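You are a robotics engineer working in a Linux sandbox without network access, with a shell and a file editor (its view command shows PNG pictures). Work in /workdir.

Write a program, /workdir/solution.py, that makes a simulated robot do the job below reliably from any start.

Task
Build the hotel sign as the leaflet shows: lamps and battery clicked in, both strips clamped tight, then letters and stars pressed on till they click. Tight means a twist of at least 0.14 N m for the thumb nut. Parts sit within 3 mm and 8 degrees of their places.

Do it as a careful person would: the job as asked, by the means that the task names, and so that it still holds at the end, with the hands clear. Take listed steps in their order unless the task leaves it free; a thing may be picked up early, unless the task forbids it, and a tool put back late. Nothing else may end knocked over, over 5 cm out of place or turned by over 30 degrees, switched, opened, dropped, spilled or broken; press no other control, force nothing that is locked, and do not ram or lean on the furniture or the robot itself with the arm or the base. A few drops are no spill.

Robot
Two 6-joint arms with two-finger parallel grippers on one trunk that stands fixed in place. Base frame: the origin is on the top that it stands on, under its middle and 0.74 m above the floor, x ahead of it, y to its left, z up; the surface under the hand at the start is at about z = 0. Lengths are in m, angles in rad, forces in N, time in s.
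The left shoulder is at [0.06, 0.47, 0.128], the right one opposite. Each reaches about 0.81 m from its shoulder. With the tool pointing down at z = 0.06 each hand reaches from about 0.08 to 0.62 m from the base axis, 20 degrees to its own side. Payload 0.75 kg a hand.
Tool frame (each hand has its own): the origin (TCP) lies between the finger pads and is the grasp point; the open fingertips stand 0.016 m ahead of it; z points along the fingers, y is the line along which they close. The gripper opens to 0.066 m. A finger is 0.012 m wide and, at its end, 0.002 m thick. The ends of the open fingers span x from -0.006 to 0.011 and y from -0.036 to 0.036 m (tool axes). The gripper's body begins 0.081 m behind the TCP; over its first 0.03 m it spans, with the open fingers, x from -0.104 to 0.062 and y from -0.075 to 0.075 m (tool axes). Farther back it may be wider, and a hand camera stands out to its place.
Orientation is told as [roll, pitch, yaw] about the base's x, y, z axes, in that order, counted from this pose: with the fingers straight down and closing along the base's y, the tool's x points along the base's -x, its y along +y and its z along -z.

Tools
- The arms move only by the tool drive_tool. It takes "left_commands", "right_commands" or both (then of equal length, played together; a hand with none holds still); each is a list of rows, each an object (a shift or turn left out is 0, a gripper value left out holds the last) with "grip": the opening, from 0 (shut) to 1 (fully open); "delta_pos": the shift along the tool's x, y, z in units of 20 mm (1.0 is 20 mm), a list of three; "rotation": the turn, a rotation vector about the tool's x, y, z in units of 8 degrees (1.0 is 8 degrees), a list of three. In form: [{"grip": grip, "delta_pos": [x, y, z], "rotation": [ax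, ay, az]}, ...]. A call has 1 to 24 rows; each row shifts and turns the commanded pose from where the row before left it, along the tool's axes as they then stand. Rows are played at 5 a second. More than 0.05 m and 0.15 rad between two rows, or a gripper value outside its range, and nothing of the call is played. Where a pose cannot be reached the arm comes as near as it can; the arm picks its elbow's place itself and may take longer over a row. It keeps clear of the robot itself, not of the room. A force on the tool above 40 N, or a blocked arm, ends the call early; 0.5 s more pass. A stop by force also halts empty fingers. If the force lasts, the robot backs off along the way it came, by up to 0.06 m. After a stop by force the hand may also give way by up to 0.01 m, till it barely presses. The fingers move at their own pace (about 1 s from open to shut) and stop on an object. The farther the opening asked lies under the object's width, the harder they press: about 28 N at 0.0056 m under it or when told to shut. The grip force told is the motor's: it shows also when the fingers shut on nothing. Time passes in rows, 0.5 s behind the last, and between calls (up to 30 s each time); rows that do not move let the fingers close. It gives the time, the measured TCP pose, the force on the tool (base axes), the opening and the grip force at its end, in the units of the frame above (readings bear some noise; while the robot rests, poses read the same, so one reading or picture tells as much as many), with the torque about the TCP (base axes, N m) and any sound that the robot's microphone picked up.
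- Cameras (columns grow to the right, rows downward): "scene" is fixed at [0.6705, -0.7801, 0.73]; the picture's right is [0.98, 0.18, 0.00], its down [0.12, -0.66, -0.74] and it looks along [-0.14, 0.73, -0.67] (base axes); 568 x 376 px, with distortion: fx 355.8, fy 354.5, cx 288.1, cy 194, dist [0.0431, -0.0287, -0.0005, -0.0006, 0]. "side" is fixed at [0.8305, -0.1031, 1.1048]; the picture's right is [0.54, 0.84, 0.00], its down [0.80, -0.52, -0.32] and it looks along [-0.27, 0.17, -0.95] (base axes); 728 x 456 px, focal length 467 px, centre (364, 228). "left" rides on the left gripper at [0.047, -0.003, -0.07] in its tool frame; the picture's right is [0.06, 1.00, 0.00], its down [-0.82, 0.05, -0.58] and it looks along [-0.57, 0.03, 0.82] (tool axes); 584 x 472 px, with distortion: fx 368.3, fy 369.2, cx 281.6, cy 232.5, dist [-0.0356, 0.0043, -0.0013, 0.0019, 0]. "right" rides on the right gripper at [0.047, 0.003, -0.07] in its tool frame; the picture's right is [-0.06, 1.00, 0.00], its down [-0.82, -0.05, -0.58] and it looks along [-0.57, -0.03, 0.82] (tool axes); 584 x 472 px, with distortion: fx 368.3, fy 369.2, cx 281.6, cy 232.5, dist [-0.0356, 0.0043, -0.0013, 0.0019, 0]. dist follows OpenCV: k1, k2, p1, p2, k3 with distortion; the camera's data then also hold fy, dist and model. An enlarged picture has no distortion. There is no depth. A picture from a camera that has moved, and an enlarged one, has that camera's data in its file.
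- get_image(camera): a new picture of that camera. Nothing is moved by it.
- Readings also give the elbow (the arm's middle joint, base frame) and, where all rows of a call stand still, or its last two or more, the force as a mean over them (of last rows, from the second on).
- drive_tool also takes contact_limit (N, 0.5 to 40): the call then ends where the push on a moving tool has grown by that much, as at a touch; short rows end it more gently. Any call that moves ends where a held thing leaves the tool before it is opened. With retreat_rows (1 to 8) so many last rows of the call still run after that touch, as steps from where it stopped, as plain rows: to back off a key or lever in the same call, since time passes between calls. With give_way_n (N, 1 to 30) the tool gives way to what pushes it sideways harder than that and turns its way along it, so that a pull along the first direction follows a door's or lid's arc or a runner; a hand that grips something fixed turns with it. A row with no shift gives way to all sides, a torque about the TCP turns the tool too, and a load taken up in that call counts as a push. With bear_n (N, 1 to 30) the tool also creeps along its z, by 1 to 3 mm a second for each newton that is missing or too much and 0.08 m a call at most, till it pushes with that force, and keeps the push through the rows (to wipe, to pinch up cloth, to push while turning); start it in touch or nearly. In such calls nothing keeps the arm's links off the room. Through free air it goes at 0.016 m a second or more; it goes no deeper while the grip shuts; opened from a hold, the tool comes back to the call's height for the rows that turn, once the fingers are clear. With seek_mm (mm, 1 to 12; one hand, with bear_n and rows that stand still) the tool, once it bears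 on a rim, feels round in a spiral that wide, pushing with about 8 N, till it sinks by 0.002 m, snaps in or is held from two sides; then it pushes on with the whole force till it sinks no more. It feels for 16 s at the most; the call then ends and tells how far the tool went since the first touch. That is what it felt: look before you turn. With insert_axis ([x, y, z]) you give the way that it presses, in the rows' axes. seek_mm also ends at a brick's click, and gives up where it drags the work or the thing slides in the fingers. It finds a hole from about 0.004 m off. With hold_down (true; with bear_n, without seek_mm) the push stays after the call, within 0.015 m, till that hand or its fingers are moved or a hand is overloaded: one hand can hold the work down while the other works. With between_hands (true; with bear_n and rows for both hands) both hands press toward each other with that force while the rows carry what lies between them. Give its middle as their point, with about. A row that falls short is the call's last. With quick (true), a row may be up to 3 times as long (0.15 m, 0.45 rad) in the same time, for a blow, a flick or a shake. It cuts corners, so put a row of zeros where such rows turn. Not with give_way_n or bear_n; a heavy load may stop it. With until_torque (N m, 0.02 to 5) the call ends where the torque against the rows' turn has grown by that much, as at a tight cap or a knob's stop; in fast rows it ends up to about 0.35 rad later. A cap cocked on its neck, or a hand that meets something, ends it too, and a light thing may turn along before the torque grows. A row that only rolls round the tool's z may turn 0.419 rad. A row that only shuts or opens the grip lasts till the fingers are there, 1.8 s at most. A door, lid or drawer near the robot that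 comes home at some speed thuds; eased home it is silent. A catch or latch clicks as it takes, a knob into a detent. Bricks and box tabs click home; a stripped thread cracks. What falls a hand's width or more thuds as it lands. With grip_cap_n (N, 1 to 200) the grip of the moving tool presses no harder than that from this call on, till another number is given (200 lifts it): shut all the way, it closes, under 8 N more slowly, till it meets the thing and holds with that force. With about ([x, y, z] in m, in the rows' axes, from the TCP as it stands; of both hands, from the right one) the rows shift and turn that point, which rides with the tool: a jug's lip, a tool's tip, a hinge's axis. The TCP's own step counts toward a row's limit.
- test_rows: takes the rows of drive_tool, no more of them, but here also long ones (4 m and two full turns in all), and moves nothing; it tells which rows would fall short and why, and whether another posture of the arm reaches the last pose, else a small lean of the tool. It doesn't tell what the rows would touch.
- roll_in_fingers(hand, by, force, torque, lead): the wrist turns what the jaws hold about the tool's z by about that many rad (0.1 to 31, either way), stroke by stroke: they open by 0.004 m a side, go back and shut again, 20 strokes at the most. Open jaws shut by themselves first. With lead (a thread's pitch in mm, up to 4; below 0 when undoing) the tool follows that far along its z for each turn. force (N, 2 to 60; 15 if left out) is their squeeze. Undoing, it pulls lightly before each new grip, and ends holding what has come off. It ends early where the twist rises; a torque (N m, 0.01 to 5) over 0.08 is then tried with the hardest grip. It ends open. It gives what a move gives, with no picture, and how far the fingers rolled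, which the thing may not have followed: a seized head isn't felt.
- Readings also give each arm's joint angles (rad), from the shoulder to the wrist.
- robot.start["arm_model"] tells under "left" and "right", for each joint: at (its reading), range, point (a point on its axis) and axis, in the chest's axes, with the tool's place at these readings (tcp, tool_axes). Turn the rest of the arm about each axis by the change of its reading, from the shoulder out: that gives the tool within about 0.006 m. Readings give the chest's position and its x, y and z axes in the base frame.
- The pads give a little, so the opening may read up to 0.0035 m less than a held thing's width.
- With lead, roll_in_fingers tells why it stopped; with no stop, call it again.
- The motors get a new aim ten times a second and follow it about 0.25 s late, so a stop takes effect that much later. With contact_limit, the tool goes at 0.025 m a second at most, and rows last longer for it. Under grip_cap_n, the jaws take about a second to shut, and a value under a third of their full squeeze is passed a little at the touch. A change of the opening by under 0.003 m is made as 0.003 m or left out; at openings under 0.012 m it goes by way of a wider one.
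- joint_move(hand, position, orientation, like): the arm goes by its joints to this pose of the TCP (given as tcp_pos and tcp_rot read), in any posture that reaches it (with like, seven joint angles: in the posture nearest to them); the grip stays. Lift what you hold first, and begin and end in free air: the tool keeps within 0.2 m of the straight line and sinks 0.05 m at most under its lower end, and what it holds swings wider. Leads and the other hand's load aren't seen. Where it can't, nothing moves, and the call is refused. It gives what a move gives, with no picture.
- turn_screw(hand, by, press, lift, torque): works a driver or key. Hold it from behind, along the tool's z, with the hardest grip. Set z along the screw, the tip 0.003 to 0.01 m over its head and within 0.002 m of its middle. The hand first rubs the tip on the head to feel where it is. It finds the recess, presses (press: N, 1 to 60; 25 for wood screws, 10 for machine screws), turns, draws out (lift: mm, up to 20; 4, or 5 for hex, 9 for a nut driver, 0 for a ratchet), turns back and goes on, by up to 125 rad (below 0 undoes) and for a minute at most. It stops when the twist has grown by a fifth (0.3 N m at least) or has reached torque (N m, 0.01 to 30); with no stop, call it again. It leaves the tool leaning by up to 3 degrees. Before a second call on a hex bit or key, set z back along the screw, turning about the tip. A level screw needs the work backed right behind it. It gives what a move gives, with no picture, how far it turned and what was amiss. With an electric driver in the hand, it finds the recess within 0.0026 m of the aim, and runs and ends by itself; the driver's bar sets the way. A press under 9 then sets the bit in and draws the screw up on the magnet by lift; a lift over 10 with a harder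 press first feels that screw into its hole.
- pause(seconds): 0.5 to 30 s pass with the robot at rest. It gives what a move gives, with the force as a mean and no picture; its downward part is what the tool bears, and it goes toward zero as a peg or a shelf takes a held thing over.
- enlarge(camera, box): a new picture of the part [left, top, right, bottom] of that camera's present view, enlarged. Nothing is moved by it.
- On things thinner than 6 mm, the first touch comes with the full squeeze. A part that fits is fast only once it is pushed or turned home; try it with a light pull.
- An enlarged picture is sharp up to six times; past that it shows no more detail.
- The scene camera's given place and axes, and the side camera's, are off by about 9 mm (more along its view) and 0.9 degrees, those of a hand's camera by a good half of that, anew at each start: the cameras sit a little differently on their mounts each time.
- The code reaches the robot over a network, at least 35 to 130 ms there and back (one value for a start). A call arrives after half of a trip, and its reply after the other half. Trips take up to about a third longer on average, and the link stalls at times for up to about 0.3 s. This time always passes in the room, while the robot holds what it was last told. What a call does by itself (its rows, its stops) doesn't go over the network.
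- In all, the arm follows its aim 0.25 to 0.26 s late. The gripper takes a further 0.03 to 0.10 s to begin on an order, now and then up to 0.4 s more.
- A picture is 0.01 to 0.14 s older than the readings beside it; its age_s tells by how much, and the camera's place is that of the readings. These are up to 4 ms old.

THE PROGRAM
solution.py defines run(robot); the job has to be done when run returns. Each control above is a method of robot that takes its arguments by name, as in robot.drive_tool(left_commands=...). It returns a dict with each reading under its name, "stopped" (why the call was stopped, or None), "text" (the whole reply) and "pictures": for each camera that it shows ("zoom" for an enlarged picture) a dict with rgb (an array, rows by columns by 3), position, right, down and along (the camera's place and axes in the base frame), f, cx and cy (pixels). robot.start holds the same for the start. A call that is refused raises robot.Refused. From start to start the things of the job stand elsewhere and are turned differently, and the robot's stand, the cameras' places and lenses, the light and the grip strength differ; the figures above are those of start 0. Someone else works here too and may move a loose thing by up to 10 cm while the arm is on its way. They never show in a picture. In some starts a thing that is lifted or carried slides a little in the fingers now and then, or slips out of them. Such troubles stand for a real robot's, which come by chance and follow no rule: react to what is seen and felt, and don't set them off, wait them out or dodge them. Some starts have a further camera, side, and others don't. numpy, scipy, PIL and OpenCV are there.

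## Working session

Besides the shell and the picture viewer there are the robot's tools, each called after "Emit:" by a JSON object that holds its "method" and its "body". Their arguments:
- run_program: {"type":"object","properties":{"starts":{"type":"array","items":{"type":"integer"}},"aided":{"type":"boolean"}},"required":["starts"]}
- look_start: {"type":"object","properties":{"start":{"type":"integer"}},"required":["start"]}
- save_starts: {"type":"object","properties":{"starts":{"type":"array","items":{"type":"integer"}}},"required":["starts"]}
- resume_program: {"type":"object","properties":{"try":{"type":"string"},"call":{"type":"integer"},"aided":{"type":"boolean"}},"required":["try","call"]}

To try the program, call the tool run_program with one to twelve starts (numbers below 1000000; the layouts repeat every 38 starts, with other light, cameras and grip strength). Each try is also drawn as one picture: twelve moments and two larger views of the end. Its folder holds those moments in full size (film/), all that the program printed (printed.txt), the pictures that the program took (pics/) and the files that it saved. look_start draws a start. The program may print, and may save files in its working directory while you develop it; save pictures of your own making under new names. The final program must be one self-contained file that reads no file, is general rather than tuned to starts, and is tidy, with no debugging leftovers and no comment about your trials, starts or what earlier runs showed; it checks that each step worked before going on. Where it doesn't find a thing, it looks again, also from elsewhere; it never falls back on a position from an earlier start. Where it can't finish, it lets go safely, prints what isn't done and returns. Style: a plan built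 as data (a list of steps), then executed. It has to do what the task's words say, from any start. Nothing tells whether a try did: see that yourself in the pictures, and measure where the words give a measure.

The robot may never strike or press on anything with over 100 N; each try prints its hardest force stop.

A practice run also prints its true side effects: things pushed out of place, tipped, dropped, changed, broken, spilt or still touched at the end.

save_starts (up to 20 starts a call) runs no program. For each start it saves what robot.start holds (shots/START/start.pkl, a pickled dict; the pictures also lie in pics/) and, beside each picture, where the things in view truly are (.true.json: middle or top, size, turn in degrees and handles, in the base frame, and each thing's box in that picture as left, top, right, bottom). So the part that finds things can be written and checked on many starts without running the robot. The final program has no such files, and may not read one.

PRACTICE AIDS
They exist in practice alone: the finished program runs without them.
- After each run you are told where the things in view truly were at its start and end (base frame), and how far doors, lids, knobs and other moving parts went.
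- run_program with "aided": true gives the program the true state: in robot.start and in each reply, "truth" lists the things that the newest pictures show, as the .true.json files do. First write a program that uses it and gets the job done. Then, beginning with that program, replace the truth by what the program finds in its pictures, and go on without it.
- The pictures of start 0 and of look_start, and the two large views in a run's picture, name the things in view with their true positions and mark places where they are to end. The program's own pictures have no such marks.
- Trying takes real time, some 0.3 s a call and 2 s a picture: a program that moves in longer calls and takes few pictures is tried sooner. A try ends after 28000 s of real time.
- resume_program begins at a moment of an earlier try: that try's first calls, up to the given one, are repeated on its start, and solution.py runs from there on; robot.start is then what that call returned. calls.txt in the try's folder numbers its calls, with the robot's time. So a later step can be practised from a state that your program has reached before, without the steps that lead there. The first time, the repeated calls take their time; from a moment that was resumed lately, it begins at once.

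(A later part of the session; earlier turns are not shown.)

```bash
cd /workdir && for s in 3 1 8 30 0 2; do echo == $s; grep -n "TROUBLE\|FAILED\|REFUSED" runs/026_start$s/log.txt | cut -c1-150; done; sed -n '/STEP 18/,$p' runs/026_start0/log.txt | grep -v "^     " | cut -c1-200 | head -70
```

```text
== 3
154:!!! TROUBLE in see_thing the lamp isn't where it was v050
230:!!! REFUSED joint_move it found no way there; nothing moved
303:!!! TROUBLE in see_load the letter strip has slipped out of the fingers v092
351:!!! TROUBLE in see_thing the star strip isn't where it was v111
481:!!! REFUSED joint_move it found no way there; nothing moved
786:!!! REFUSED joint_move it found no way there; nothing moved
877:!!! REFUSED joint_move it found no way there; nothing moved
962:!!! REFUSED joint_move it found no way there; nothing moved
== 1
470:!!! REFUSED joint_move it found no way there; nothing moved
607:!!! TROUBLE in see_thing the nut isn't where it was v208
725:!!! REFUSED joint_move it found no way there; nothing moved
880:!!! REFUSED joint_move it found no way there; nothing moved
913:!!! REFUSED joint_move it found no way there; nothing moved
1042:!!! REFUSED joint_move it found no way there; nothing moved
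1077:!!! TROUBLE in enter the star has slid in the fingers v357
1234:!!! TROUBLE in see_load the star has slipped out of the fingers v402
1257:!!! REFUSED joint_move it found no way there; nothing moved
1267:!!! TROUBLE in see_thing the star isn't where it was v408
1308:!!! TROUBLE in pick no way is seen to bring the star to its place v421
1378:!!! TROUBLE in pick no way is seen to bring the star to its place v438
1448:!!! TROUBLE in pick no way is seen to bring the star to its place v455
1571:!!! TROUBLE in pick no way is seen to bring the star to its place v480
1733:!!! TROUBLE in pick the fingers met something on their way down v522
== 8
166:!!! TROUBLE in pick no way is seen to bring the lamp to its place v052
190:!!! TROUBLE in pick no way is seen to bring the lamp to its place v057
303:!!! REFUSED joint_move it found no way there; nothing moved
494:!!! TROUBLE in see_thing the nut isn't where it was v151
515:!!! REFUSED joint_move it found no way there; nothing moved
741:!!! REFUSED joint_move it found no way there; nothing moved
917:!!! REFUSED joint_move it found no way there; nothing moved
1037:!!! REFUSED joint_move it found no way there; nothing moved
1098:!!! TROUBLE in see_load the star has slipped out of the fingers v333
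1251:!!! TROUBLE in see_thing the star isn't where it was v381
1285:!!! TROUBLE in pick no way is seen to bring the star to its place v392
1447:!!! TROUBLE in fetch no star is to be found v443
1597:!!! TROUBLE in fetch no star is to be found v492
1730:!!! TROUBLE in pick no way is seen to bring the star to its place v535
1905:!!! TROUBLE in fetch no star is to be found v588
2053:!!! TROUBLE in fetch no star is to be found v637
2054:FAILED
== 30
128:!!! REFUSED joint_move it found no way there; nothing moved
307:!!! REFUSED joint_move it found no way there; nothing moved
439:!!! REFUSED joint_move it found no way there; nothing moved
499:!!! REFUSED joint_move it found no way there; nothing moved
518:!!! TROUBLE in tighten no hand can turn the nut where it is v152
640:!!! TROUBLE in tighten no hand can turn the nut where it is v185
775:!!! REFUSED joint_move it found no way there; nothing moved
880:!!! REFUSED joint_move it found no way there; nothing moved
901:!!! REFUSED joint_move it found no way there; nothing moved
1038:!!! REFUSED joint_move it found no way there; nothing moved
1095:!!! REFUSED joint_move it found no way there; nothing moved
== 0
381:!!! REFUSED joint_move it found no way there; nothing moved
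545:!!! REFUSED joint_move it found no way there; nothing moved
751:!!! REFUSED joint_move it found no way there; nothing moved
777:!!! TROUBLE in see_thing the O isn't where it was v247
787:!!! TROUBLE in see_thing the O isn't where it was v250
795:!!! TROUBLE in see_thing the O isn't where it was v253
803:!!! TROUBLE in see_thing the O isn't where it was v256
811:!!! TROUBLE in see_thing the O isn't where it was v259
819:!!! TROUBLE in see_thing the O isn't where it was v262
827:!!! TROUBLE in see_thing the O isn't where it was v265
835:!!! TROUBLE in see_thing the O isn't where it was v268
836:FAILED
== 2
59:!!! TROUBLE in drag the fingers met something on their way down v021
287:!!! REFUSED joint_move it found no way there; nothing moved
558:!!! REFUSED joint_move it found no way there; nothing moved
735:!!! REFUSED joint_move it found no way there; nothing moved
843:!!! TROUBLE in see_laid the T hasn't come down on its seat v262
872:!!! TROUBLE in fetch the T lies badly in the fingers v271
1040:!!! TROUBLE in see_laid the star hasn't come down on its seat v324
1115:!!! TROUBLE in put the star has slipped out of the fingers v346
1134:!!! TROUBLE in see_load the star has slipped out of the fingers v351
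1164:!!! TROUBLE in see_thing the star isn't where it was v357
STEP 18 press on the O call 748 t 981.9 cpu 114 MB 258
  route O [687 166   1  69   9] ('left', 'lean', -34, 'open', 49, 'tip', [0, -2, 8], 'elbow 0.50')
  thing 0.93 [687.2 173.9   1.9  70.   11.6] change [ 7.7  2.9 -0.1  1.1 -2.8  1. ] v245
  route O [687 174   2  70  12] ('left', 'lean', -34, 'open', 49, 'tip', [0, -2, 8], 'elbow 0.48')
  thing 0.95 [687.2 174.3   1.7  69.9  11.7] change [ 0.4  0.1 -0.2  0.1 -0.  -0.1] v246
!!! TROUBLE in see_thing the O isn't where it was v247
   case 0.83 [467.3  12.1   0.1 -93.1   0.1] err [-1.   0.6 -0.5  3.6 -1.4  1.1] v248
  find {'O': 1} O 0.79/0.84 [691  69   1  44   0]
  shots v249
  route O [691  69   1  44   0] ('left', 'lean', -46, 'open', 56, 'tip', [1, -2, 8], 'elbow 0.31')
!!! TROUBLE in see_thing the O isn't where it was v250
   case 0.82 [468.2  11.4   0.2 -93.    0.1] err [-1.   0.7 -0.5  3.6 -1.5  1.1] v251
  find {'O': 1} O 0.94/1.00 [693  69  -2  44   0]
  shots v252
  route O [693  69  -2  44   0] ('left', 'lean', -46, 'open', 56, 'tip', [1, -2, 8], 'elbow 0.27')
!!! TROUBLE in see_thing the O isn't where it was v253
   case 0.82 [468.4  11.3   0.2 -93.    0. ] err [-1.   0.7 -0.5  3.6 -1.5  1.1] v254
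  find {'O': 1} O 0.94/1.00 [692  69  -3  44   0]
  shots v255
  route O [692  69  -3  44   0] ('left', 'lean', -46, 'open', 56, 'tip', [1, -2, 8], 'elbow 0.29')
!!! TROUBLE in see_thing the O isn't where it was v256
   case 0.82 [468.5  11.7  -0.1 -93.    0.1] err [-1.   0.7 -0.5  3.6 -1.5  1.1] v257
  find {'O': 1} O 0.94/1.00 [692  69  -3  44   0]
  shots v258
  route O [692  69  -3  44   0] ('left', 'lean', -46, 'open', 56, 'tip', [1, -2, 8], 'elbow 0.27')
!!! TROUBLE in see_thing the O isn't where it was v259
   case 0.82 [468.2  11.3   0.1 -93.    0.1] err [-1.   0.7 -0.5  3.6 -1.5  1.1] v260
  find {'O': 1} O 0.94/1.00 [693  68  -2  44   0]
  shots v261
  route O [693  68  -2  44   0] ('left', 'lean', -46, 'open', 56, 'tip', [1, -2, 8], 'elbow 0.25')
!!! TROUBLE in see_thing the O isn't where it was v262
   case 0.82 [468.1  11.   -0.2 -93.2   0.1] err [-1.   0.7 -0.6  3.6 -1.5  1.1] v263
  find {'O': 1} O 0.94/1.00 [694  69  -2  44   0]
  shots v264
  route O [694  69  -2  44   0] ('left', 'lean', -46, 'open', 56, 'tip', [1, -2, 8], 'elbow 0.24')
!!! TROUBLE in see_thing the O isn't where it was v265
   case 0.82 [468.9  11.3  -0.  -93.    0. ] err [-1.   0.7 -0.6  3.6 -1.5  1.1] v266
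  find {'O': 1} O 0.94/1.00 [693  68  -2  45   0]
  shots v267
  route O [693  68  -2  45   0] ('left', 'lean', -46, 'open', 56, 'tip', [1, -2, 8], 'elbow 0.24')
!!! TROUBLE in see_thing the O isn't where it was v268
FAILED
```

```bash
cd /workdir && R=runs/026_start0; python3 mont.py tmp/o.png 2 1 $R/v246_*.jpg $R/v249_*.jpg $R/v250_*.jpg $R/v253_*.jpg; sed -n 778,800p $R/log.txt | cut -c1-200; cat src/f_world.py
```

```text
     l grip #756 t 990.4 tip [690.1 171.9  32.9] dq [ 0  0 -2  0  0  0] lag [  2 -23  11   2 -11   3] F [-15.3   8.   -0.7] Mz 0.0 w 66.0 0.1  
     l glide #757 t 991.5 tip [683.1 172.3  69.9] dq [ -5 -52 -24  -7  81  12] lag [  0 -54   0   1  -1   0] F [19.6 -9.9  2. ] Mz -0.01 w 66.0 0.0  
     l jump #758 t 993.0 tip [421.4  82.1 133.5] dq [-328 -292  227 -185  611  368] lag [ -2 -49   5  -6   5   8] F [ 12.2 -13.5   3.1] Mz 0.04 w 66.0 0.2  
   case 0.83 [467.3  12.1   0.1 -93.1   0.1] err [-1.   0.6 -0.5  3.6 -1.4  1.1] v248
     l jump #760 t 996.4 tip [659.3 179.3 179.7] dq [ 323  -19   43  183 -667 2639] lag [  3 -48  -1   2 -12   3] F [ 3.9 -2.4 -1.6] Mz 0.01 w 66.0 0.1  
  find {'O': 1} O 0.79/0.84 [691  69   1  44   0]
  shots v249
  route O [691  69   1  44   0] ('left', 'lean', -46, 'open', 56, 'tip', [1, -2, 8], 'elbow 0.31')
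     l jump #762 t 1000.0 tip [664.2  87.9  93.7] dq [  -72   183    -3  -129  -332 -2916] lag [ -3 -11  -9  -1 -14  -6] F [-12.7   9.4  -1.3] Mz -0.04 w 66.0 0.1  
!!! TROUBLE in see_thing the O isn't where it was v250
     l jump #764 t 1002.1 tip [420.3  82.7 129.6] dq [-251 -164  -28  -49 1007  281] lag [ -3 -46 -12  -3  11   3] F [ 3.6 -3.1 -2.6] Mz 0.06 w 66.0 0.1  
   case 0.82 [468.2  11.4   0.2 -93.    0.1] err [-1.   0.7 -0.5  3.6 -1.5  1.1] v251
     l jump #766 t 1003.8 tip [561.  132.3 144.6] dq [ 225  119 -250   16 -146 -283] lag [  3  -4 -22   1  -5  -6] F [-15.1   9.5  -3.8] Mz -0.04 w 66.0 0.1  
  find {'O': 1} O 0.94/1.00 [693  69  -2  44   0]
  shots v252
  route O [693  69  -2  44   0] ('left', 'lean', -46, 'open', 56, 'tip', [1, -2, 8], 'elbow 0.27')
     l jump #768 t 1006.1 tip [665.7  82.   97.1] dq [  22   54  255   24 -863    4] lag [  3  -9   2   5 -12  -4] F [ 2.8 -2.7  3.4] Mz 0.01 w 66.0 0.1  
!!! TROUBLE in see_thing the O isn't where it was v253
     l jump #770 t 1008.2 tip [421.   82.5 130.3] dq [-247 -168  -19  -38 1020  275] lag [ -2 -46 -10  -4   7   7] F [ 2.5 -3.1 -3.1] Mz 0.06 w 66.0 0.2  
   case 0.82 [468.4  11.3   0.2 -93.    0. ] err [-1.   0.7 -0.5  3.6 -1.5  1.1] v254
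     l jump #772 t 1009.9 tip [563.6 132.3 145.1] dq [ 227  135 -279   15 -136 -277] lag [  3  -9 -12  -1 -11  -6] F [-14.3  10.2  -4.4] Mz -0.06 w 66.0 0.0  
  find {'O': 1} O 0.94/1.00 [692  69  -3  44   0]
  shots v255


# ---------------------------------------------------------------- what stands where

AREA = (0.10, 0.80, -0.72, 0.68)
COUNT = {"case": 1, "leaflet": 1, "board": 2, "star strip": 1, "letter strip": 1, "bar": 2,
         "battery": 1, "nut": 2, "lamp": 4, **dict.fromkeys("HOTEL", 1), "star": 3}
SYMMETRY = {"board": 2, "bar": 2, "battery": 2, "lamp": 2, "H": 2, "O": 2, "star": 5, "nut": 6}
LOOKALIKES = {"case": ((0, math.pi),), "star strip": ((0, math.pi), (0.06, 0), (-0.06, 0))}
FURNITURE = ("case", "leaflet", "board")
MARGINS = (1, 2, 4, 7, 11, 14)
LEVEL = spread((3, 3, 1.5), (0.7, 0.7, 4))
TILTED = spread((2, 2, 3), (12, 12, 4))
TOPPLED = 50 * DEG


def leaning(x, y, yaw):
    """The frame of the leaflet with the middle of its lower edge at x, y."""
    return flat(x, y, 3 * MM, yaw) @ frame(rz(TURN / 4) @ rx(60 * DEG))


def level(T, z=None):
    return flat(*T[:2, 3], T[2, 3] if z is None else z, yaw_of(T))


class Thing:
    def __init__(self, kind, pose):
        self.kind, self.pose, self.origin, self.shape, self.misses = kind, pose, pose, HANDLED[kind], 0

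    @property
    def middle(self):
        return apply(self.pose, UP * self.shape.top / 2)

    def hull(self, view):
        return cv2.convexHull(view.pixels(self.shape.point, self.pose).astype(np.float32))


class Relief:
    """The height of everything on the table, on a grid of 1 mm, widened by each of the margins."""

    STEP = 0.25 * MM

    def __init__(self, things):
        self.corner = np.array(AREA[::2])
        size = np.round((np.array(AREA[1::2]) - self.corner) / MM).astype(int)
        height = np.zeros(size[::-1], np.float32)
        for thing in things:
            T, shape = thing.pose, thing.shape
            if tilt_of(T) < 5 * DEG:
                M = np.c_[T[:2, :2] * shape.CELL, T[:2, :2] @ shape.corner + T[:2, 3] - self.corner] / MM
                layer = cv2.warpAffine(shape.height, M, tuple(size), flags=cv2.INTER_NEAREST, borderValue=-1)
                np.maximum(height, layer + np.float32(T[2, 3]), out=height)
            elif thing.kind != "leaflet":
                P = apply(T, shape.point)
                hull = cv2.convexHull(np.round((P[:, :2] - self.corner) / MM).astype(np.int32))
                np.maximum(height, cv2.fillConvexPoly(np.zeros_like(height), hull, P[:, 2].max()), out=height)
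        height = cv2.convertScaleAbs(height, alpha=1 / self.STEP)
        self.maps = np.array([height] + [cv2.dilate(height, disc(r)) for r in MARGINS])
        self.leaflets = [inv(t.pose) for t in things if t.kind == "leaflet"]

    def height(self, P, margin=-1):
        j, i = np.moveaxis(np.round((P[..., :2] - self.corner) / MM).astype(int), -1, 0)
        return self.STEP * self.maps[margin + 1, i.clip(0, self.maps.shape[1] - 1), j.clip(0, self.maps.shape[2] - 1)]

    def from_leaflet(self, P):
        gap = np.full(P.shape[:-1], np.inf)
        for T in self.leaflets:
            local = apply(T, P)
            gap = np.minimum(gap, np.linalg.norm(local - local.clip((-0.21, 0, -0.01), (0.21, 0.297, 0)), axis=-1))
        return gap

    def gaps(self, hand, T, opening):
        """How far the gripper stays above the table's things, with three margins, and how far
        gripper and arm stay from the leaflet."""
        points, finger, margin = GRIPPER
        P = apply(T, points) + finger * (T[:, :3, 1] * np.reshape(opening, (-1, 1)) / 2)[:, None]
        bottom = P[..., 2] - np.take(MARGINS, margin) * 0.4 * MM
        over = [(bottom - self.height(P, np.minimum(margin + k, 5))).min(-1) for k in range(3)]
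        middles, radii = hand.spheres(hand.ik(T))
        beside = np.minimum(self.from_leaflet(P).min(-1) - 5 * MM, (self.from_leaflet(middles) - radii).min(-1))
        return over, beside

    def cost(self, hand, T, opening, wary=6 * MM):
        """How awkward each of these poses of the tool is; infinite where it can't be taken."""
        shape = T.shape[:-2]
        T, opening = T.reshape(-1, 4, 4), np.broadcast_to(opening, shape).ravel()
        cost = hand.strain(T)
        reached = np.flatnonzero(np.isfinite(cost))
        for part in (reached[i:i + 300] for i in range(0, len(reached), 300)):
            over, beside = self.gaps(hand, T[part], opening[part])
            extra = 0.5 * (over[1] < -MM) + 0.3 * (over[2] < -MM) + 40 * np.maximum(wary + 0.015 - beside, 0)
            cost[part] += np.where((over[0] < -MM) | (beside < wary), np.inf, extra)
        return cost.reshape(shape)


class World:
    def __init__(self):
        self.things, self.built, self.reliefs = [], [], {}

    def of(self, kind):
        return [t for t in self.things if t.kind == kind]

    def build(self, built):
        """Note which parts are on the case, each with its seat."""
        self.built, shape = built, case_shape()
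        for kind, seat in built:
            shape.add(SHAPES[kind], seat)
            for x, y, radius in PINS.get(kind, ()):
                shape.solid(ring(x, y + seat[1, 3] / MM, radius), RIM + STRIP + 7)
        self.of("case")[0].shape = shape.done()

    def mark_tray(self):
        """The board that the strips lie on has rails."""
        for board in self.of("board"):
            for strip in self.of("star strip"):
                x, y, _ = apply(inv(board.pose), strip.pose[:3, 3])
                if abs(x) < 0.15 and abs(y) < 0.125 and board.shape is not TRAY:
                    board.shape, board.pose = TRAY, board.pose @ flat(0, 0, 0, math.pi * (y > 0))

    def relief(self, *without):
        things = [t for t in self.things if t not in without]
        key = tuple((t.shape, t.pose.round(3).tobytes()) for t in things)
        relief = self.reliefs.pop(key, None) or Relief(things)
        self.reliefs = dict(list(self.reliefs.items())[-3:] + [(key, relief)])
        return relief

    def ground(self):
        return self.relief(*(t for t in self.things if t.kind not in FURNITURE))

    def floor(self, kind, T):
        """The height at which a thing of this kind comes to lie at T."""
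        if kind in FURNITURE:
            return 0.0
        P = apply(T, SHAPES[kind].point)
        return float(np.percentile(self.ground().height(P if kind in RAILED else (P + 3 * T[:3, 3]) / 4), 97))

    def settle(self, view, kind, T, cov):
        """Fit a loose thing that is near T as one that lies level, or else tilted or on its side."""
        shape = SHAPES[kind]
        if kind == "leaflet":
            return view.track(shape, T, cov + spread(2, 1))
        pivot, eye = flat(0, 0, -shape.top), view.camera[:3, 3]
        ray = apply(T, UP * shape.top / 2) + UP * shape.top / 2 - eye
        rest = level(T)
        for _ in range(2):
            z = self.floor(kind, rest)
            rest = flat(*(eye + ray * (z + shape.top - eye[2]) / ray[2])[:2], z, yaw_of(T))
        fit = view.track(shape, rest, cov + carry(LEVEL, pivot), 2)
        tilted = tilt_of(T) > 5 * DEG
        if kind in FURNITURE + RAILED[:2] or not 0.25 * (not tilted) <= fit.support < 0.9:
            return fit
        others = []
        if tilt_of(T) > TOPPLED:
            others.append(view.track(shape, T, carry(cov + LEVEL, inv(level(T)) @ T), 3))
        else:
            if tilted or fit.support < 0.7 or self.uneven(kind, fit.pose):
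                others += [view.track(shape, S, cov + carry(TILTED, pivot), 3) for S in [fit.pose] + [T] * tilted]
            for k in (-1, 1) * (kind in ("lamp", "battery")):
                roll = frame(rx(k * TURN / 4), (0, k * shape.top / 2, shape.high[1]))
                others.append(view.track(shape, level(fit.pose, z) @ roll, carry(cov + LEVEL + spread(2, 0), roll), 3))
        others = [f for f in others if f.evidence > 1.15 * fit.evidence and tilt_of(f.pose) > 5 * DEG and f.pose[2, 3] > -5 * MM]
        return max(others, key=lambda f: f.support + 0.04 * f.pose[:3, 2] @ T[:3, 2], default=fit)

    def uneven(self, kind, T):
        """Whether there is an edge or another thing here that a thing could be propped on."""
        size = norm(SHAPES[kind].high)
        others = (t for t in self.things if t.kind not in FURNITURE)
        beside = any(0.012 < norm(t.pose[:2, 3] - T[:2, 3]) < size + min(norm(t.shape.high), 0.03) for t in others)
        return beside or np.ptp(self.ground().height(apply(T, SHAPES[kind].point * 1.4))) > 2 * MM

    def guesses(self, view, kind, shape=None):
        """Places in a picture where a thing of this kind may be, each with a score."""
        shape, fold = shape or SHAPES[kind], SYMMETRY.get(kind, 1)
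        if kind == "leaflet":
            plans = (Plan(view, leaning(x, 0, a * DEG), (-0.6, 0.6, -0.15, 0.4), 4 * MM)
                     for x, a in zip(*every((0.26, 0.29, 0.32, 0.35, 0.38), (-14, 0, 14))))
            found = [g for plan in plans for g in plan.search(shape, 0, np.arange(-9, 10, 3) * DEG, 1, 100)]
            return [(s, leaning(*(T[:3, 3] - T[:3, 1] * (T[2, 3] - 3 * MM) / T[2, 1])[:2], yaw_of(T) - TURN / 4))
                    for s, T in sorted(found, key=lambda g: -g[0])[:3]]
        radius = norm(shape.high - shape.low) / 2
        cell = 1.5 * MM if radius < 0.1 else 4 * MM
        z, height = {"case": (14 * MM, 14 * MM), "board": (6 * MM, 6 * MM)}.get(kind, (19 * MM, shape.top))
        if (z, cell) not in view.plans:
            view.plans[z, cell] = Plan(view, flat(0, 0, z), AREA, cell)
        count = math.ceil(TURN / fold * radius / (2.5 * cell))
        return view.plans[z, cell].search(shape, height, np.arange(count) * TURN / fold / count, 8,
                                          50 if radius < 0.1 else 110)

    def find(self, views, wanted, doubt=spread(0, 0), anywhere=False):
        """Look in these pictures for so many more things of each kind, and note them."""
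        guesses = []
        for view in views:
            guesses += [(score, kind, view, T) for kind in wanted if wanted[kind] > 0 for score, T in self.guesses(view, kind)
                        if score > 0.3 and not self.taken(view, kind, T, anywhere)]
            view.plans.clear()
        fits, tried = [], dict.fromkeys(wanted, 0)
        for score, kind, view, T in sorted(guesses, key=lambda g: -g[0]):
            if tried[kind] < 4 + 3 * wanted[kind]:
                tried[kind] += 1
                fit = self.settle(view, kind, T, doubt)
                for x, yaw in LOOKALIKES.get(kind, ()):
                    other = self.settle(view, kind, fit.pose @ flat(x, 0, 0, yaw), doubt)
                    fit = other if other.support > fit.support and other.evidence > 0.7 * fit.evidence else fit
                whole = fit.share > 0.3 if kind in FURNITURE else fit.share > 0.6 and fit.pose[2, 3] > -8 * MM
                if fit.support > 0.6 and whole:
                    fits.append((fit.support * min(fit.share, 1) ** 0.35 * fit.evidence ** 0.15, kind, view, fit))
        wanted, found = dict(wanted), []
        for _, kind, view, fit in sorted(fits, key=lambda f: -f[0]):
            if wanted[kind] > 0 and not self.taken(view, kind, fit.pose, anywhere):
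                wanted[kind] -= 1
                found.append(Thing(kind, fit.pose))
                self.things.append(found[-1])
                found[-1].fit = fit
        return found

    def check(self, view):
        """Correct the loose things that a picture shows, and forget those that it should show but doesn't."""
        for thing in [t for t in self.things if t.kind not in ("case", "leaflet")]:
            if view.usable(view.pixels(thing.shape.point, thing.pose)).mean() > (0.4 if thing.kind == "board" else 0.8):
                fit = self.settle(view, thing.kind, thing.pose, spread(2, 2))
                if fit.support > 0.55:
                    thing.pose = fit.pose
                else:
                    self.things.remove(thing)

    def lookalikes(self, kind):
        """Places on the case at which a thing of this kind seems to lie: one that is built in, or its print."""
        printed = {"star strip": [("star", x) for x in STAR_X], "letter strip": LETTER_X.items()}
        return [seat for like, seat in self.built if like == kind] + [
            seat @ flat(x * MM, 0, STRIP * MM - SHAPES[kind].top)
            for base, seat in self.built for like, x in printed.get(base, ()) if like == kind]

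    def taken(self, view, kind, T, anywhere):
        """Whether something known already shows where this thing would be."""
        uv = tuple(view.pixels(UP * SHAPES[kind].top, T))
        if kind in ("case", "leaflet"):
            return False
        if kind == "board":
            return any(norm(t.pose[:3, 3] - T[:3, 3]) < 0.25 for t in self.things if t.kind in ("board", "case"))
        others = [t for t in self.things if t.kind != "board" and not (anywhere and t.kind == "case")]
        others += [Thing(kind, case.pose @ seat) for case in self.of("case") for seat in self.lookalikes(kind)]
        return any(cv2.pointPolygonTest(t.hull(view), uv, True) > -4 for t in others)
```

View /workdir/tmp/o.png

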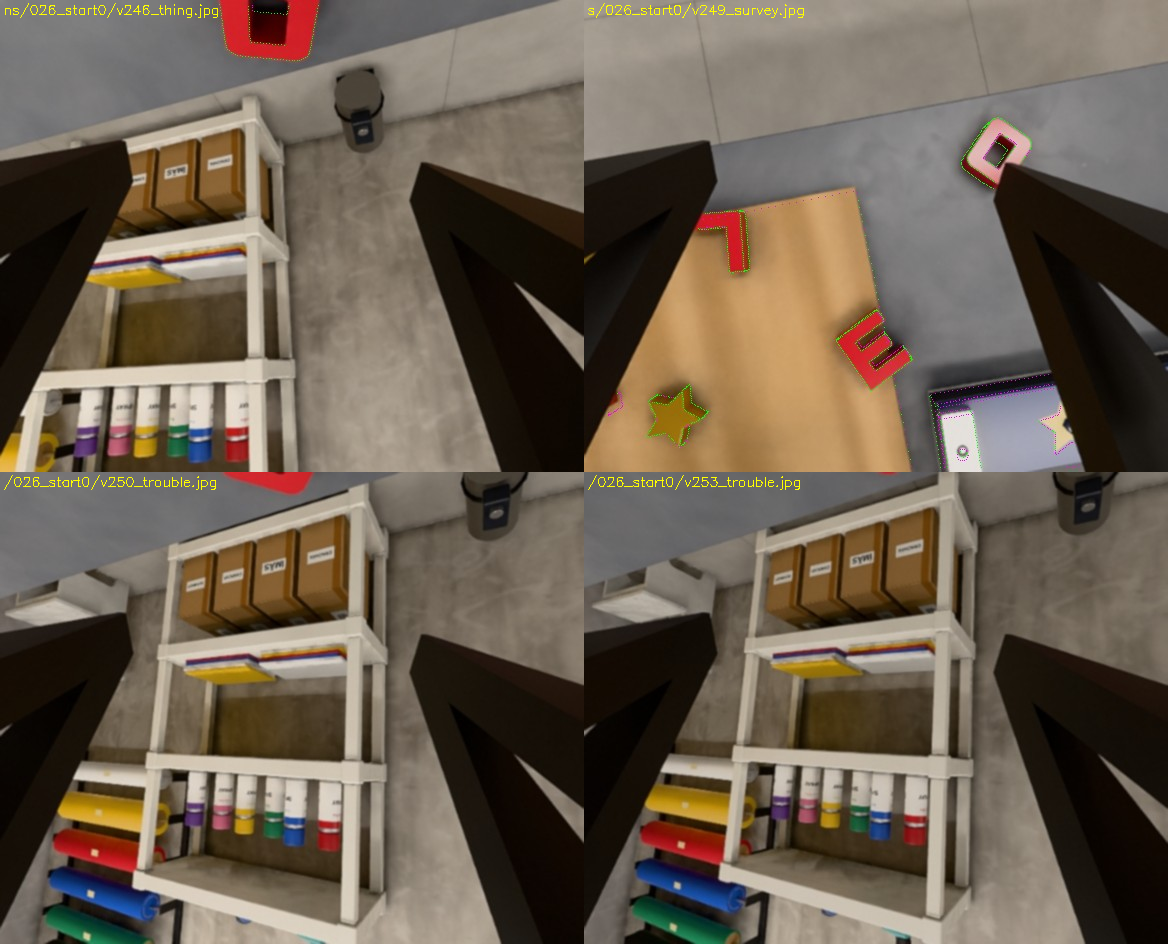

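```bash
cd /workdir && sed -n 1075,1105p runs/026_start8/log.txt | cut -c1-220; echo ....; sed -n 1105,1300p runs/026_start8/log.txt | grep -v "^     \|shots\|find {'star': 1} $" | cut -c1-200 | head -50
```

```text
  sight 0.81 rel [-0.1 -2.6 10.3 -0.1  0.2 -0.1] K [ 0.5  3.4 20.3] case 0.73 [445.7   7.1   0.2 -91.9   0. ] v324
     r inch #1012 t 1369.8 tip [476.8 -51.5  42. ] dq [  0   3   2   9 -14  -8] lag [  0 -28 -11   2   2  -1] F [2.2 3.7 0. ] Mz 0.07 w 31.0 26.8  
  sight 0.82 rel [ 0.6 -0.6  9.1  0.5  0.3  0. ] K [ 0.6  3.5 20.2] case 0.74 [445.6   7.1   0.1 -92.    0.3] v325
     r inch #1014 t 1371.5 tip [476.8 -51.1  43.8] dq [ 0  0 -7  0  8  0] lag [  0 -25 -17   5   8   5] F [-3.1 -3.6 -1.7] Mz -0.02 w 31.0 27.1  
  sight 0.82 rel [ 0.7 -0.2 11.6  0.7 -0.2  0.1] K [ 0.6  3.5 20.2] case 0.73 [445.4   7.3  -0.1 -91.9   0. ] v326
     r inch #1016 t 1373.2 tip [478.1 -50.4  42.4] dq [ -1  -7  26  12 -42 -11] lag [  1 -18   3   5  -6  -8] F [4.  2.9 8.5] Mz 0.04 w 31.0 27.6  
  sight 0.81 rel [ 0.9  0.8  8.1  1.9 -0.5 -0.1] K [ 0.6  3.5 20.2] case 0.74 [445.8   7.    0.3 -92.    0.3] v327
     r bear #1018 t 1375.7 tip [477.6 -50.2  41.8] dq [ 1 -2  3 -1 -5 -2] lag [-1 11  5 -6  9  2] F [ 3.1  2.4 14.4] Mz 0.01 w 31.0 27.0  
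     r bear #1019 t 1377.4 tip [477.3 -50.4  41.6] dq [0 0 0 0 2 0] lag [  0 -12  -5   0   5   3] F [-0.7 -0.   2.2] Mz 0.0 w 31.0 26.8  
  sight 0.77 rel [ 0.7  0.6  7.7  1.8 -0.7 -0. ] K [ 0.6  3.5 20.2] case 0.75 [445.4   7.2   0.2 -92.    0.2] v328
     r inch #1021 t 1379.1 tip [474.8 -51.6  43.6] dq [  0   0 -15  -4  35   4] lag [  0 -25 -14  -4   2   9] F [-4.9 -3.7 -4.2] Mz -0.03 w 31.0 26.5  
  sight 0.80 rel [-1.  -1.2 10.9  0.6 -0.   0.2] K [ 0.5  3.5 20.2] case 0.74 [445.2   7.1  -0.1 -92.    0.1] v329
     r inch #1023 t 1380.9 tip [478.2 -50.3  45.7] dq [  0   0  -2  -5 -14   7] lag [  0 -25 -12  -4   0   2] F [-0.4 -1.  -1.6] Mz -0.04 w 31.0 26.7  
  sight 0.82 rel [ 2.1  1.  12.9  1.4 -0.8 -0.1] K [ 0.6  3.5 20.2] case 0.73 [445.2   7.4   0.1 -92.1   0.1] v330
     r inch #1025 t 1382.6 tip [476.6 -51.3  44.7] dq [0 0 0 0 9 0] lag [  0 -25 -12  -3   3   1] F [-1.5 -1.5 -2.6] Mz -0.01 w 31.0 27.0  
  sight 0.78 rel [ 1.1 -0.  12.4  0.9 -0.7  0. ] K [ 0.6  3.6 20.2] case 0.74 [444.8   7.2  -0.1 -92.1   0. ] v331
     r inch #1027 t 1384.4 tip [477.3 -51.4  40.5] dq [ -1  -8  40  14 -58 -23] lag [  1 -17  -5  -1   1   3] F [4.6 3.5 6.6] Mz 0.0 w 31.0 26.9  
  sight 0.77 rel [ 2.2 -0.7  8.5  2.1 -1.5  0.1] K [ 0.6  3.6 20.1] case 0.74 [444.9   7.9  -0.1 -92.    0.1] v332
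     r bear #1029 t 1386.9 tip [477.5 -51.7  41.3] dq [ 0 -4  7  0 -9 -5] lag [ 0 13  1 -7 13  5] F [ 3.7  4.3 14.4] Mz 0.01 w 31.0 26.7  
     r bear #1030 t 1388.4 tip [477.5 -51.7  41.3] dq [0 0 0 0 0 0] lag [  1  28   0 -14  22   7] F [-2.5 -2.  13.7] Mz -0.04 w 31.0 26.8  
     r bear #1031 t 1390.3 tip [474.5 -56.4  29.9] dq [  0  18  -5 -18  25 -35] lag [  2  37  12 -10  12  45] F [-1.5 -2.6 19.1] Mz 0.62 w 23.8 27.1  
     r bear #1032 t 1392.0 tip [474.3 -57.2  30.2] dq [  1 -20  45   7 -58 -37] lag [  0 -25  -4   0   0   0] F [-3.4 -6.  -1.5] Mz 0.48 w 22.4 27.0 stopped in row 5 (right hand): the force on the tool passed its limit a
     r bear #1033 t 1393.4 tip [473.8 -57.3  30.4] dq [-3  0  0 14  4  7] lag [ -3 -13   0  11  -1  48] F [-0.6 -2.3  2.3] Mz 1.0 w 22.4 26.8  
!!! TROUBLE in see_load the star has slipped out of the fingers v333
     r grip #1034 t 1394.5 tip [470.6 -52.6  31.8] dq [ 5  0 -2 21  1 63] lag [ -8 -13   2 -10  -2 -15] F [-4.7 -2.7  4.7] Mz -0.01 w 38.0 0.1  
     r glide #1035 t 1396.0 tip [468.4 -59.5  70.6] dq [ -7 -66 -26 -24  98  58] lag [  0 -54   1  -2   4 -24] F [ 2.   2.7 -4.4] Mz -0.01 w 38.3 0.0  
     r jump #1036 t 1399.1 tip [ 371.9 -448.1  219.4] dq [ -646  -672   344  -255   733 -3046] lag [ -3 -30  -1  -4   4  -6] F [8.3 1.4 2.1] Mz 0.0 w 38.3 0.0  
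     l jump #1037 t 1401.0 tip [397.9  68.7 146.7] dq [-803  786 -878   -2   89  -70] lag [ -3  -5 -15   3   2  -3] F [-11.   11.2  -5.4] Mz 0.0 w 34.7 0.0  
     l grip #1038 t 1402.2 tip [397.7  68.  146.3] dq [-1  3 -4  0  2  0] lag [ -2  -8 -11   3   0  -3] F [-9.3 11.5 -4.7] Mz 0.03 w 65.7 0.0  
   case 0.68 [447.2   4.9   0.1 -92.5   0.2] err [ 0.1  1.6 -2.3  0.7  1.3  3.4] v334
     l jump #1040 t 1404.9 tip [371.6 448.5 220.9] dq [ 797 -792  882    0  -66   51] lag [  7 -31   6  -4  -6   5] F [ 8.1 -1.4  3.7] Mz 0.04 w 65.7 0.1  
....
  find {'star': 1} star 0.60/0.82 [ 367 -548    0   49   14]
  route star [ 367 -548    0   49   14] ('right', 'lean', 8, 'open', 47, 'tip', [1, 3, 6], 'elbow 2.04')
!!! TROUBLE in see_thing the star isn't where it was v381
   case 0.69 [447.9   5.   -0.  -92.4   0.2] err [ 0.1  1.6 -2.3  0.8  1.2  3.4] v382
  find {'star': 1} star 0.72/0.95 [452 148   3  48  46]
  route star [452 148   3  48  46] None
!!! TROUBLE in pick no way is seen to bring the star to its place v392
   case 0.72 [448.2   5.5  -0.  -92.6   0.1] err [ 0.1  1.5 -2.3  0.8  1.2  3.4] v393
```

```bash
cd /workdir && sed -n 1,268p src/h_plan.py
```

```text
# ---------------------------------------------------------------- choosing grips and ways

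def either_height(*grips):
    return [(x, y, z, way, width, dislike + extra) for x, y, way, width, dislike in grips
            for z, extra in ((5, 0), (7, 0.3))]


# Where the fingertips go (mm), the direction in which they close (degrees), the width, the dislike.
STRIP_GRIPS = [(0, 0, 0.3, 90, 50, 0)]
CASE_GRIPS = [(x, 0, 12, 90, 26, 0) for x in (-105, -55, 0, 55, 105)] \
    + [(x, y, 13, 0, 21, 0.3) for x in (-131.5, 131.5) for y in (-ROW, ROW)]
GRIPS = {
    "lamp": either_height((0, 0, 90, 18, 0), (0, 0, 0, 42, 0.2)),
    "battery": either_height((0, 0, 90, 28, 0), (0, 0, 0, 56, 0.3)),
    "letter strip": STRIP_GRIPS,
    "star strip": STRIP_GRIPS,
    "bar": [(0, 0, -0.5, 0, 20, 0), (0, 0, 1.5, 0, 20, 0.2)],
    "nut": [(0, 0, 4, way, 22, 0) for way in range(0, 180, 30)],
    "H": either_height((0, 0, 0, 34, 0), (-12, 0, 90, 40, 2), (12, 0, 90, 40, 2)),
    "O": either_height((0, 0, 0, 34, 0), (0, 0, 90, 40, 0.1)),
    "T": either_height((0, 0, 90, 40, 0), (0, 0, 0, 10, 0.2)),
    "E": either_height((-10, 0, 90, 40, 0), (-2.5, 0, 0, 29, 0.6)),
    "L": either_height((-11, 0, 90, 40, 0), (-12, 2, 0, 10, 0.2)),
    "star": [(3 * math.cos(way * DEG), 3 * math.sin(way * DEG), 4.5, way, 32, 0) for way in range(90, 450, 72)],
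}
LAID = RAILED + ("nut",)
LEANS = np.array([0, 8, 15, 22, 28, 33, 37, 40, 43, 46, 55, 62, 70])
WOBBLES = np.array([(4, 3), (4, -3), (-4, 3), (-4, -3)]) * DEG
RELAY, DRAG = 1.5, 2.0
STRIDE, FOOTING = 0.015, 0.13
OUTLINE = Shape(14).mark(box(-142, 142, -61, 61), 15, ANY).solid(box(0, 1, 0, 1), 0).done().point
SPIN, NUT_GRIP = np.arange(-2.8, 2.81, 0.2), 7.5 * MM


def holds_of(grips, most=46):
    """Frames of the tool on a thing, with the width and the dislike of each."""
    x, y, z, way, width, dislike = np.array(grips, float).T
    leans = LEANS[LEANS <= most] * DEG
    k, flip, lean = every(np.arange(len(x)), (-90, 90), np.r_[-leans[1:], leans])
    T = tool_at(stack(x[k], y[k], z[k] + 4 * np.abs(np.sin(lean))) * MM, (way[k] + flip) * DEG, lean)
    return shifted(T, T[:, :3, 2] * (3.5 * MM, 3.5 * MM, 0)), width[k] * MM, dislike[k]


def firmness(kind, holds, slack=0.0):
    """How little these holds are liked for setting a thing in; infinite where they aren't a proper grip."""
    x, y, z, way, _, dislike = np.array(GRIPS[kind], float).T
    pad = apply(holds, [TIP - UP * 3.5 * MM])[:, 0] / MM
    closing = np.c_[np.cos(way * DEG), np.sin(way * DEG), 0 * way]
    if kind == "nut":
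        square, aside = np.abs(holds[:, 2:3, 1]) < 0.1, np.linalg.norm(pad[:, :2], axis=1, keepdims=True) + 0 * x
    else:
        square = np.abs(holds[:, :3, 1] @ closing.T) > math.cos((7 + slack) * DEG)
        aside = np.abs((pad[:, :1] - x) * closing[:, 1] - (pad[:, 1:2] - y) * closing[:, 0])
    along, higher = aside < 5.5 + slack + 8 * (kind in RAILED), np.abs(pad[:, 2:] - 3.2 - z)
    return np.where(square & along & (higher < 3.2 + slack / 2 + 2.3 * (kind in LAID)), dislike, np.inf).min(1)


def sticking_out(holds):
    """How far the fingertips stand out below a thing with each of these holds."""
    return np.maximum(-apply(holds, np.array(FINGER[:2]) * MM)[..., 2].min(-1), 0)


def turns_of(kind):
    fold = SYMMETRY.get(kind, 1)
    return flat(0, 0, 0, np.arange(fold) * TURN / fold)


def onto(base, step):
    """Poses in the plane, as x, y and yaw, that lie at these steps from a base."""
    c, s = np.cos(base[..., 2]), np.sin(base[..., 2])
    return base + stack(c * step[..., 0] - s * step[..., 1], s * step[..., 0] + c * step[..., 1], step[..., 2])


def drags_of(grips):
    """Where the case goes, step by step, when it is dragged by each grip in each direction. The grip
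    can't twist it against its friction, so it is given the turn that it takes by itself."""
    x, y = np.array(grips)[:, None, :2].transpose(2, 0, 1) * MM
    dx, dy = STRIDE * np.cos(np.arange(16) * TURN / 16), STRIDE * np.sin(np.arange(16) * TURN / 16)
    turn = (x * dy - y * dx) / (FOOTING ** 2 + x ** 2 + y ** 2)
    poses = [np.zeros(turn.shape + (3,))]
    for _ in range(15):
        poses.append(onto(poses[-1], onto(stack(x + dx, y + dy, turn), stack(-x, -y, 0.0))))
    return np.stack(poses[1:], 2)


def apart(A, B):
    """How far the ends of the case lie from each other in these two poses."""
    ends = np.array([(-END, 0, 0), (END, 0, 0)]) * MM
    return np.linalg.norm(apply(A, ends) - apply(B, ends), axis=-1).max(-1)


def longest_run(good):
    edges = np.flatnonzero(np.diff(np.r_[0, good, 0])).reshape(-1, 2)
    return slice(*max(edges, key=np.ptp, default=(0, 0)))


def reach(hand, T, opening, relief):
    """How awkward it is to come down to these poses of the tool."""
    lean = np.arccos(np.clip(-T[..., 2, 2], -1, 1)) / (30 * DEG)
    cost = relief.cost(hand, T, opening) + lean ** 2 * np.where(T[..., 2, 0] < 0, 0.7, 0.35)
    cost += 2 * np.abs(T[..., 2, 1])
    reached = np.isfinite(cost)
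    cost[reached] += 0.3 * relief.cost(hand, above(T[reached], CLEAR), OPEN)
    return cost


class Ease:
    """A table of how awkward it is for a hand to grip at each place, for each direction in which the
    fingers close, and to turn a nut there. Only the leaflet counts as being in the way."""

    CORNER, CELL, FINE, WORST = np.array([0.225, -0.5]), 0.025, 4, 9.0

    def __init__(self, hand, leaflets):
        x, y, way, lean = np.meshgrid(np.arange(22), np.arange(41), np.arange(24) * 15 * DEG,
                                      np.array([0, -15, 15, -28, 28, -37, 35]) * DEG, indexing="ij", sparse=True)
        relief, R = Relief(leaflets), tool_at((0, 0, 0), way + TURN / 4, lean)
        tips = stack(x, y, 0) * self.CELL + np.r_[self.CORNER, 0.025]
        cost = np.array([reach(hand, shifted(R[0], row), 45 * MM, relief) for row in tips])
        upright = cost[..., 0]
        share = np.isfinite(upright).mean(-1)
        spin = np.where(share > 0.33, 2 * upright.min(-1) + 2 * (1 - share), np.inf)
        cost = cost.min(-1).reshape(22, 41, 2, 12).min(2)
        table = np.minimum(np.dstack([cost, cost.min(-1), spin]), self.WORST).astype(np.float32)
        self.table = ndimage.zoom(table, [((n - 1) * self.FINE + 1) / n for n in (22, 41)] + [1], order=1)

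    def at(self, xy, column):
        i, j = np.moveaxis(np.rint((xy[..., :2] - self.CORNER) * (self.FINE / self.CELL)).astype(int), -1, 0)
        inside = (i >= 0) & (i < self.table.shape[0]) & (j >= 0) & (j < self.table.shape[1])
        return np.where(inside, self.table[i * inside, j * inside, column], self.WORST)

    def grip(self, xy, way=None):
        return self.at(xy, 12 if way is None else np.rint(way / (15 * DEG)).astype(int) % 12)

    def spin(self, xy):
        return self.at(xy, 13)


class Planner(Scout):
    """Weighs grips, places to put a thing down on its way, and places for the case."""

    def look_round(self):
        self.survey()
        self.ease = {hand: Ease(hand, self.world.of("leaflet")) for hand in self.hands}

    def picks(self, hand, thing):
        """Poses of the tool for taking a thing, with their openings, widths and costs."""
        toppled = tilt_of(thing.pose) > TOPPLED
        holds, width, dislike = holds_of(GRIPS[thing.kind], 70 if toppled else 46)
        ways = [(thing.pose, 15 * MM, 0), (thing.pose, 7 * MM, 0.5)]
        if not toppled and thing.kind not in RAILED:
            upright = flat(*thing.middle[:2], thing.pose[2, 3], yaw_of(thing.pose))
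            nearer = unit((hand.shoulder - thing.middle) * (1, 1, 0)) * MM
            ways += [(shifted(upright, short * nearer) @ flat(0, 0, 0, twist * DEG), 22 * MM, 0.6 + abs(twist) / 15 + short / 4)
                     for twist in (-30, -15, 0, 15, 30) for short in (0, 7)]
        T = np.concatenate([pose @ holds for pose, _, _ in ways])
        opening = np.concatenate([np.minimum(width + extra, OPEN) for _, extra, _ in ways])
        cost = np.concatenate([0.3 * dislike + extra for _, _, extra in ways])
        P = apply(thing.pose, thing.shape.point)
        sunk = np.clip(np.percentile(self.world.ground().height(P) - P[:, 2], 95), 0, 3 * MM)
        cost += reach(hand, shifted(T, UP * sunk), opening, self.world.relief(thing))
        good = np.isfinite(cost)
        return T[good], opening[good], np.tile(width, len(ways))[good], cost[good]

    def seating(self, hand, kind, holds, width, seat, relief):
        """Costs of setting a thing in with these holds, for each way round that it fits. Holds that are
        only planned come out a little otherwise, and a low camera is bad for pressing."""
        cost = np.tile(firmness(kind, holds), (len(turns_of(kind)), 1))
        firm = np.isfinite(cost[0])
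        lift = UP * (sticking_out(holds[firm])[:, None] + 2 * MM) * (kind in LAID)
        T = shifted(seat @ turns_of(kind)[:, None] @ holds[firm], lift)
        opening = np.broadcast_to(width[firm] + 4 * MM, T.shape[:2])
        extra = 2 * reach(hand, T, opening, relief) + 12 * np.minimum(T[..., 2, 0], 0) ** 2 * (kind not in LAID)
        good = np.isfinite(extra)
        for yaw, lean in WOBBLES if len(holds) > 1 else ():
            near = frame(rz(yaw) @ T[good, :3, :3] @ ry(lean), T[good, :3, 3] - UP * MM)
            extra[good] += 0.8 * np.isinf(relief.cost(hand, near, opening[good]))
        cost[:, firm] += extra
        return cost

    def spots(self, radius, *without):
        """Level places within the working area that have this much room round them."""
        relief = self.world.relief(*without)
        height = relief.maps[0] * np.float32(relief.STEP)
        even = cv2.morphologyEx(height, cv2.MORPH_GRADIENT, np.ones((3, 3))) < 1.5 * MM
        room = cv2.distanceTransform((even & (height < 9 * MM)).astype(np.uint8), cv2.DIST_L2, 3) * MM
        P = stack(*every(np.arange(0.30, 0.62, 0.0125), np.arange(-0.42, 0.43, 0.0125)), 0)
        j, i = np.round((P[:, :2] - relief.corner) / MM).astype(int).T
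        P[:, 2] = height[i, j]
        good = (room[i, j] > radius + 6 * MM) & (relief.from_leaflet(P) > radius + 0.02)
        return P[good], 20 * np.maximum(radius + 0.03 - room[i, j][good], 0)

    def footing(self, thing, poses, relief):
        """Those of these poses at which a thing would stand firmly, each raised to what bears it there."""
        shape = thing.shape
        P = stack(*every(*(np.arange(a + MM, b, 2.25 * MM) for a, b in zip(shape.low, shape.high))), 0.0)
        P = P[shape.height_at(P) > 0]
        P = P[::1 + len(P) // 400]
        z = relief.height(apply(poses, P), 1).max(1)
        borne = relief.height(apply(poses, P)) > z[:, None] - MM
        span = np.where(borne[..., None], (P - P.mean(0))[:, :2] @ ring(0, 0, 1, 8).T, 0).max(1)
        return shifted(poses, z[:, None] * UP)[span.min(1) > 6 * MM]

    def rests(self, giver, thing, seat):
        """Poses in which a hand may put a thing down, on the table or on the case, and what it costs
        to go on from each to the seat."""
        kind, relief, chosen = thing.kind, self.world.relief(thing), []
        places, tight = self.spots(min(norm(thing.shape.high), 0.032), thing)
        for taker in self.hands:
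            for k in np.argsort(self.ease[giver].grip(places) + self.ease[taker].grip(places) + tight):
                if len(chosen) < (7 if taker is self.left else 12) and all(norm(places[k, :2] - c) > 0.03 for c in chosen):
                    chosen.append(places[k, :2])
        k, yaw = every(np.arange(len(chosen)), np.arange(18) * 20 * DEG)
        low = self.footing(thing, flat(*np.reshape(chosen, (-1, 2))[k].T, 0, yaw), relief)
        x, y, yaw = every(np.arange(-108, 109, 9) * MM, np.array([-ROW, 0, ROW]) * MM, np.arange(12) * 30 * DEG)
        high = self.footing(thing, self.case.pose @ flat(x, y, 0, yaw), relief)
        high = high[np.abs(high[:, 2, 3] / MM - RIM - STRIP / 2) < STRIP]
        high = high[np.argsort(sum(ease.grip(high[:, :3, 3]) for ease in self.ease.values()))[:90]]
        poses = np.concatenate([low[low[:, 2, 3] < 9 * MM], high])
        holds, width, _ = holds_of(GRIPS[kind], 40)
        lean = holds[:, 2, 0].round(2)
        cost = np.full(len(poses), np.inf if seat is not None else 0.0)
        for hand in self.hands if seat is not None else ():
            last = self.seating(hand, kind, holds, width, seat, relief).min(0)
            best = [i for like in np.unique(lean) for i in np.argsort(np.where(lean == like, last, np.inf))[:2]
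                    if lean[i] == like and np.isfinite(last[i])]
            take = reach(hand, poses[:, None] @ holds[best], np.minimum(width[best] + 15 * MM, OPEN), relief)
            cost = np.minimum(cost, (take + last[best]).min(1, initial=np.inf))
        poses, cost = poses[np.isfinite(cost)], cost[np.isfinite(cost)]
        cost += RELAY + (0.6 if seat is not None else 3) * (poses[:, 2, 3] > 9 * MM)
        if tilt_of(thing.pose) > TOPPLED:
            rocked = frame(rx(np.array([-25, 25]) * DEG), UP * thing.shape.high[1] * math.sin(25 * DEG))
            poses, cost = (poses[:, None] @ rocked).reshape(-1, 4, 4), np.repeat(cost, 2)
        return poses, cost

    def onward(self, hand, thing, holds, width, before, seat, reluctance=0.0):
        """The best way on with one of these holds: its cost, the hold's index, the pose to bring the
        thing to, and the turn in its seat, which is None if that pose is only a rest."""
        relief, best = self.world.relief(thing), (np.inf, None, None, None)
        if seat is not None and len(holds):
            cost = before + self.seating(hand, thing.kind, holds, width, seat, relief)
            turn, k = np.unravel_index(cost.argmin(), cost.shape)
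            if np.isfinite(cost.min()):
                best = cost.min(), k, seat @ turns_of(thing.kind)[turn], turns_of(thing.kind)[turn]
        if len(holds) and best[0] > before.min() + RELAY + 0.5 + reluctance:
            poses, after = self.rests(hand, thing, seat)
            some = np.argsort(before)[:60]
            poses = shifted(poses[:, None], sticking_out(holds[some])[:, None] * UP)
            cost = reach(hand, poses @ holds[some], np.minimum(width[some] + 10 * MM, OPEN), relief)
            cost += before[some] + after[:, None] + reluctance
            if cost.min(initial=np.inf) < best[0]:
                rest, k = np.unravel_index(cost.argmin(), cost.shape)
                best = cost.min(), some[k], poses[rest, k], None
        return best

    def route(self, thing, seat):
        """The best start for bringing a thing to its seat: hand, pose of the tool and opening."""
        best = np.inf, (None, None, None)
        for hand in sorted(self.hands, key=lambda h: norm(h.shoulder - thing.middle)):
            T, opening, width, cost = self.picks(hand, thing)
            cost += 0.1 * np.abs(hand.ik(T) - hand.q).max(1, initial=0)
            if cost.min(initial=np.inf) < best[0]:
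                total, k, _, _ = self.onward(hand, thing, inv(thing.pose) @ T, width, cost, seat)
                if total < best[0]:
                    best = total, (hand, T[k], opening[k])
        return best[1]
```

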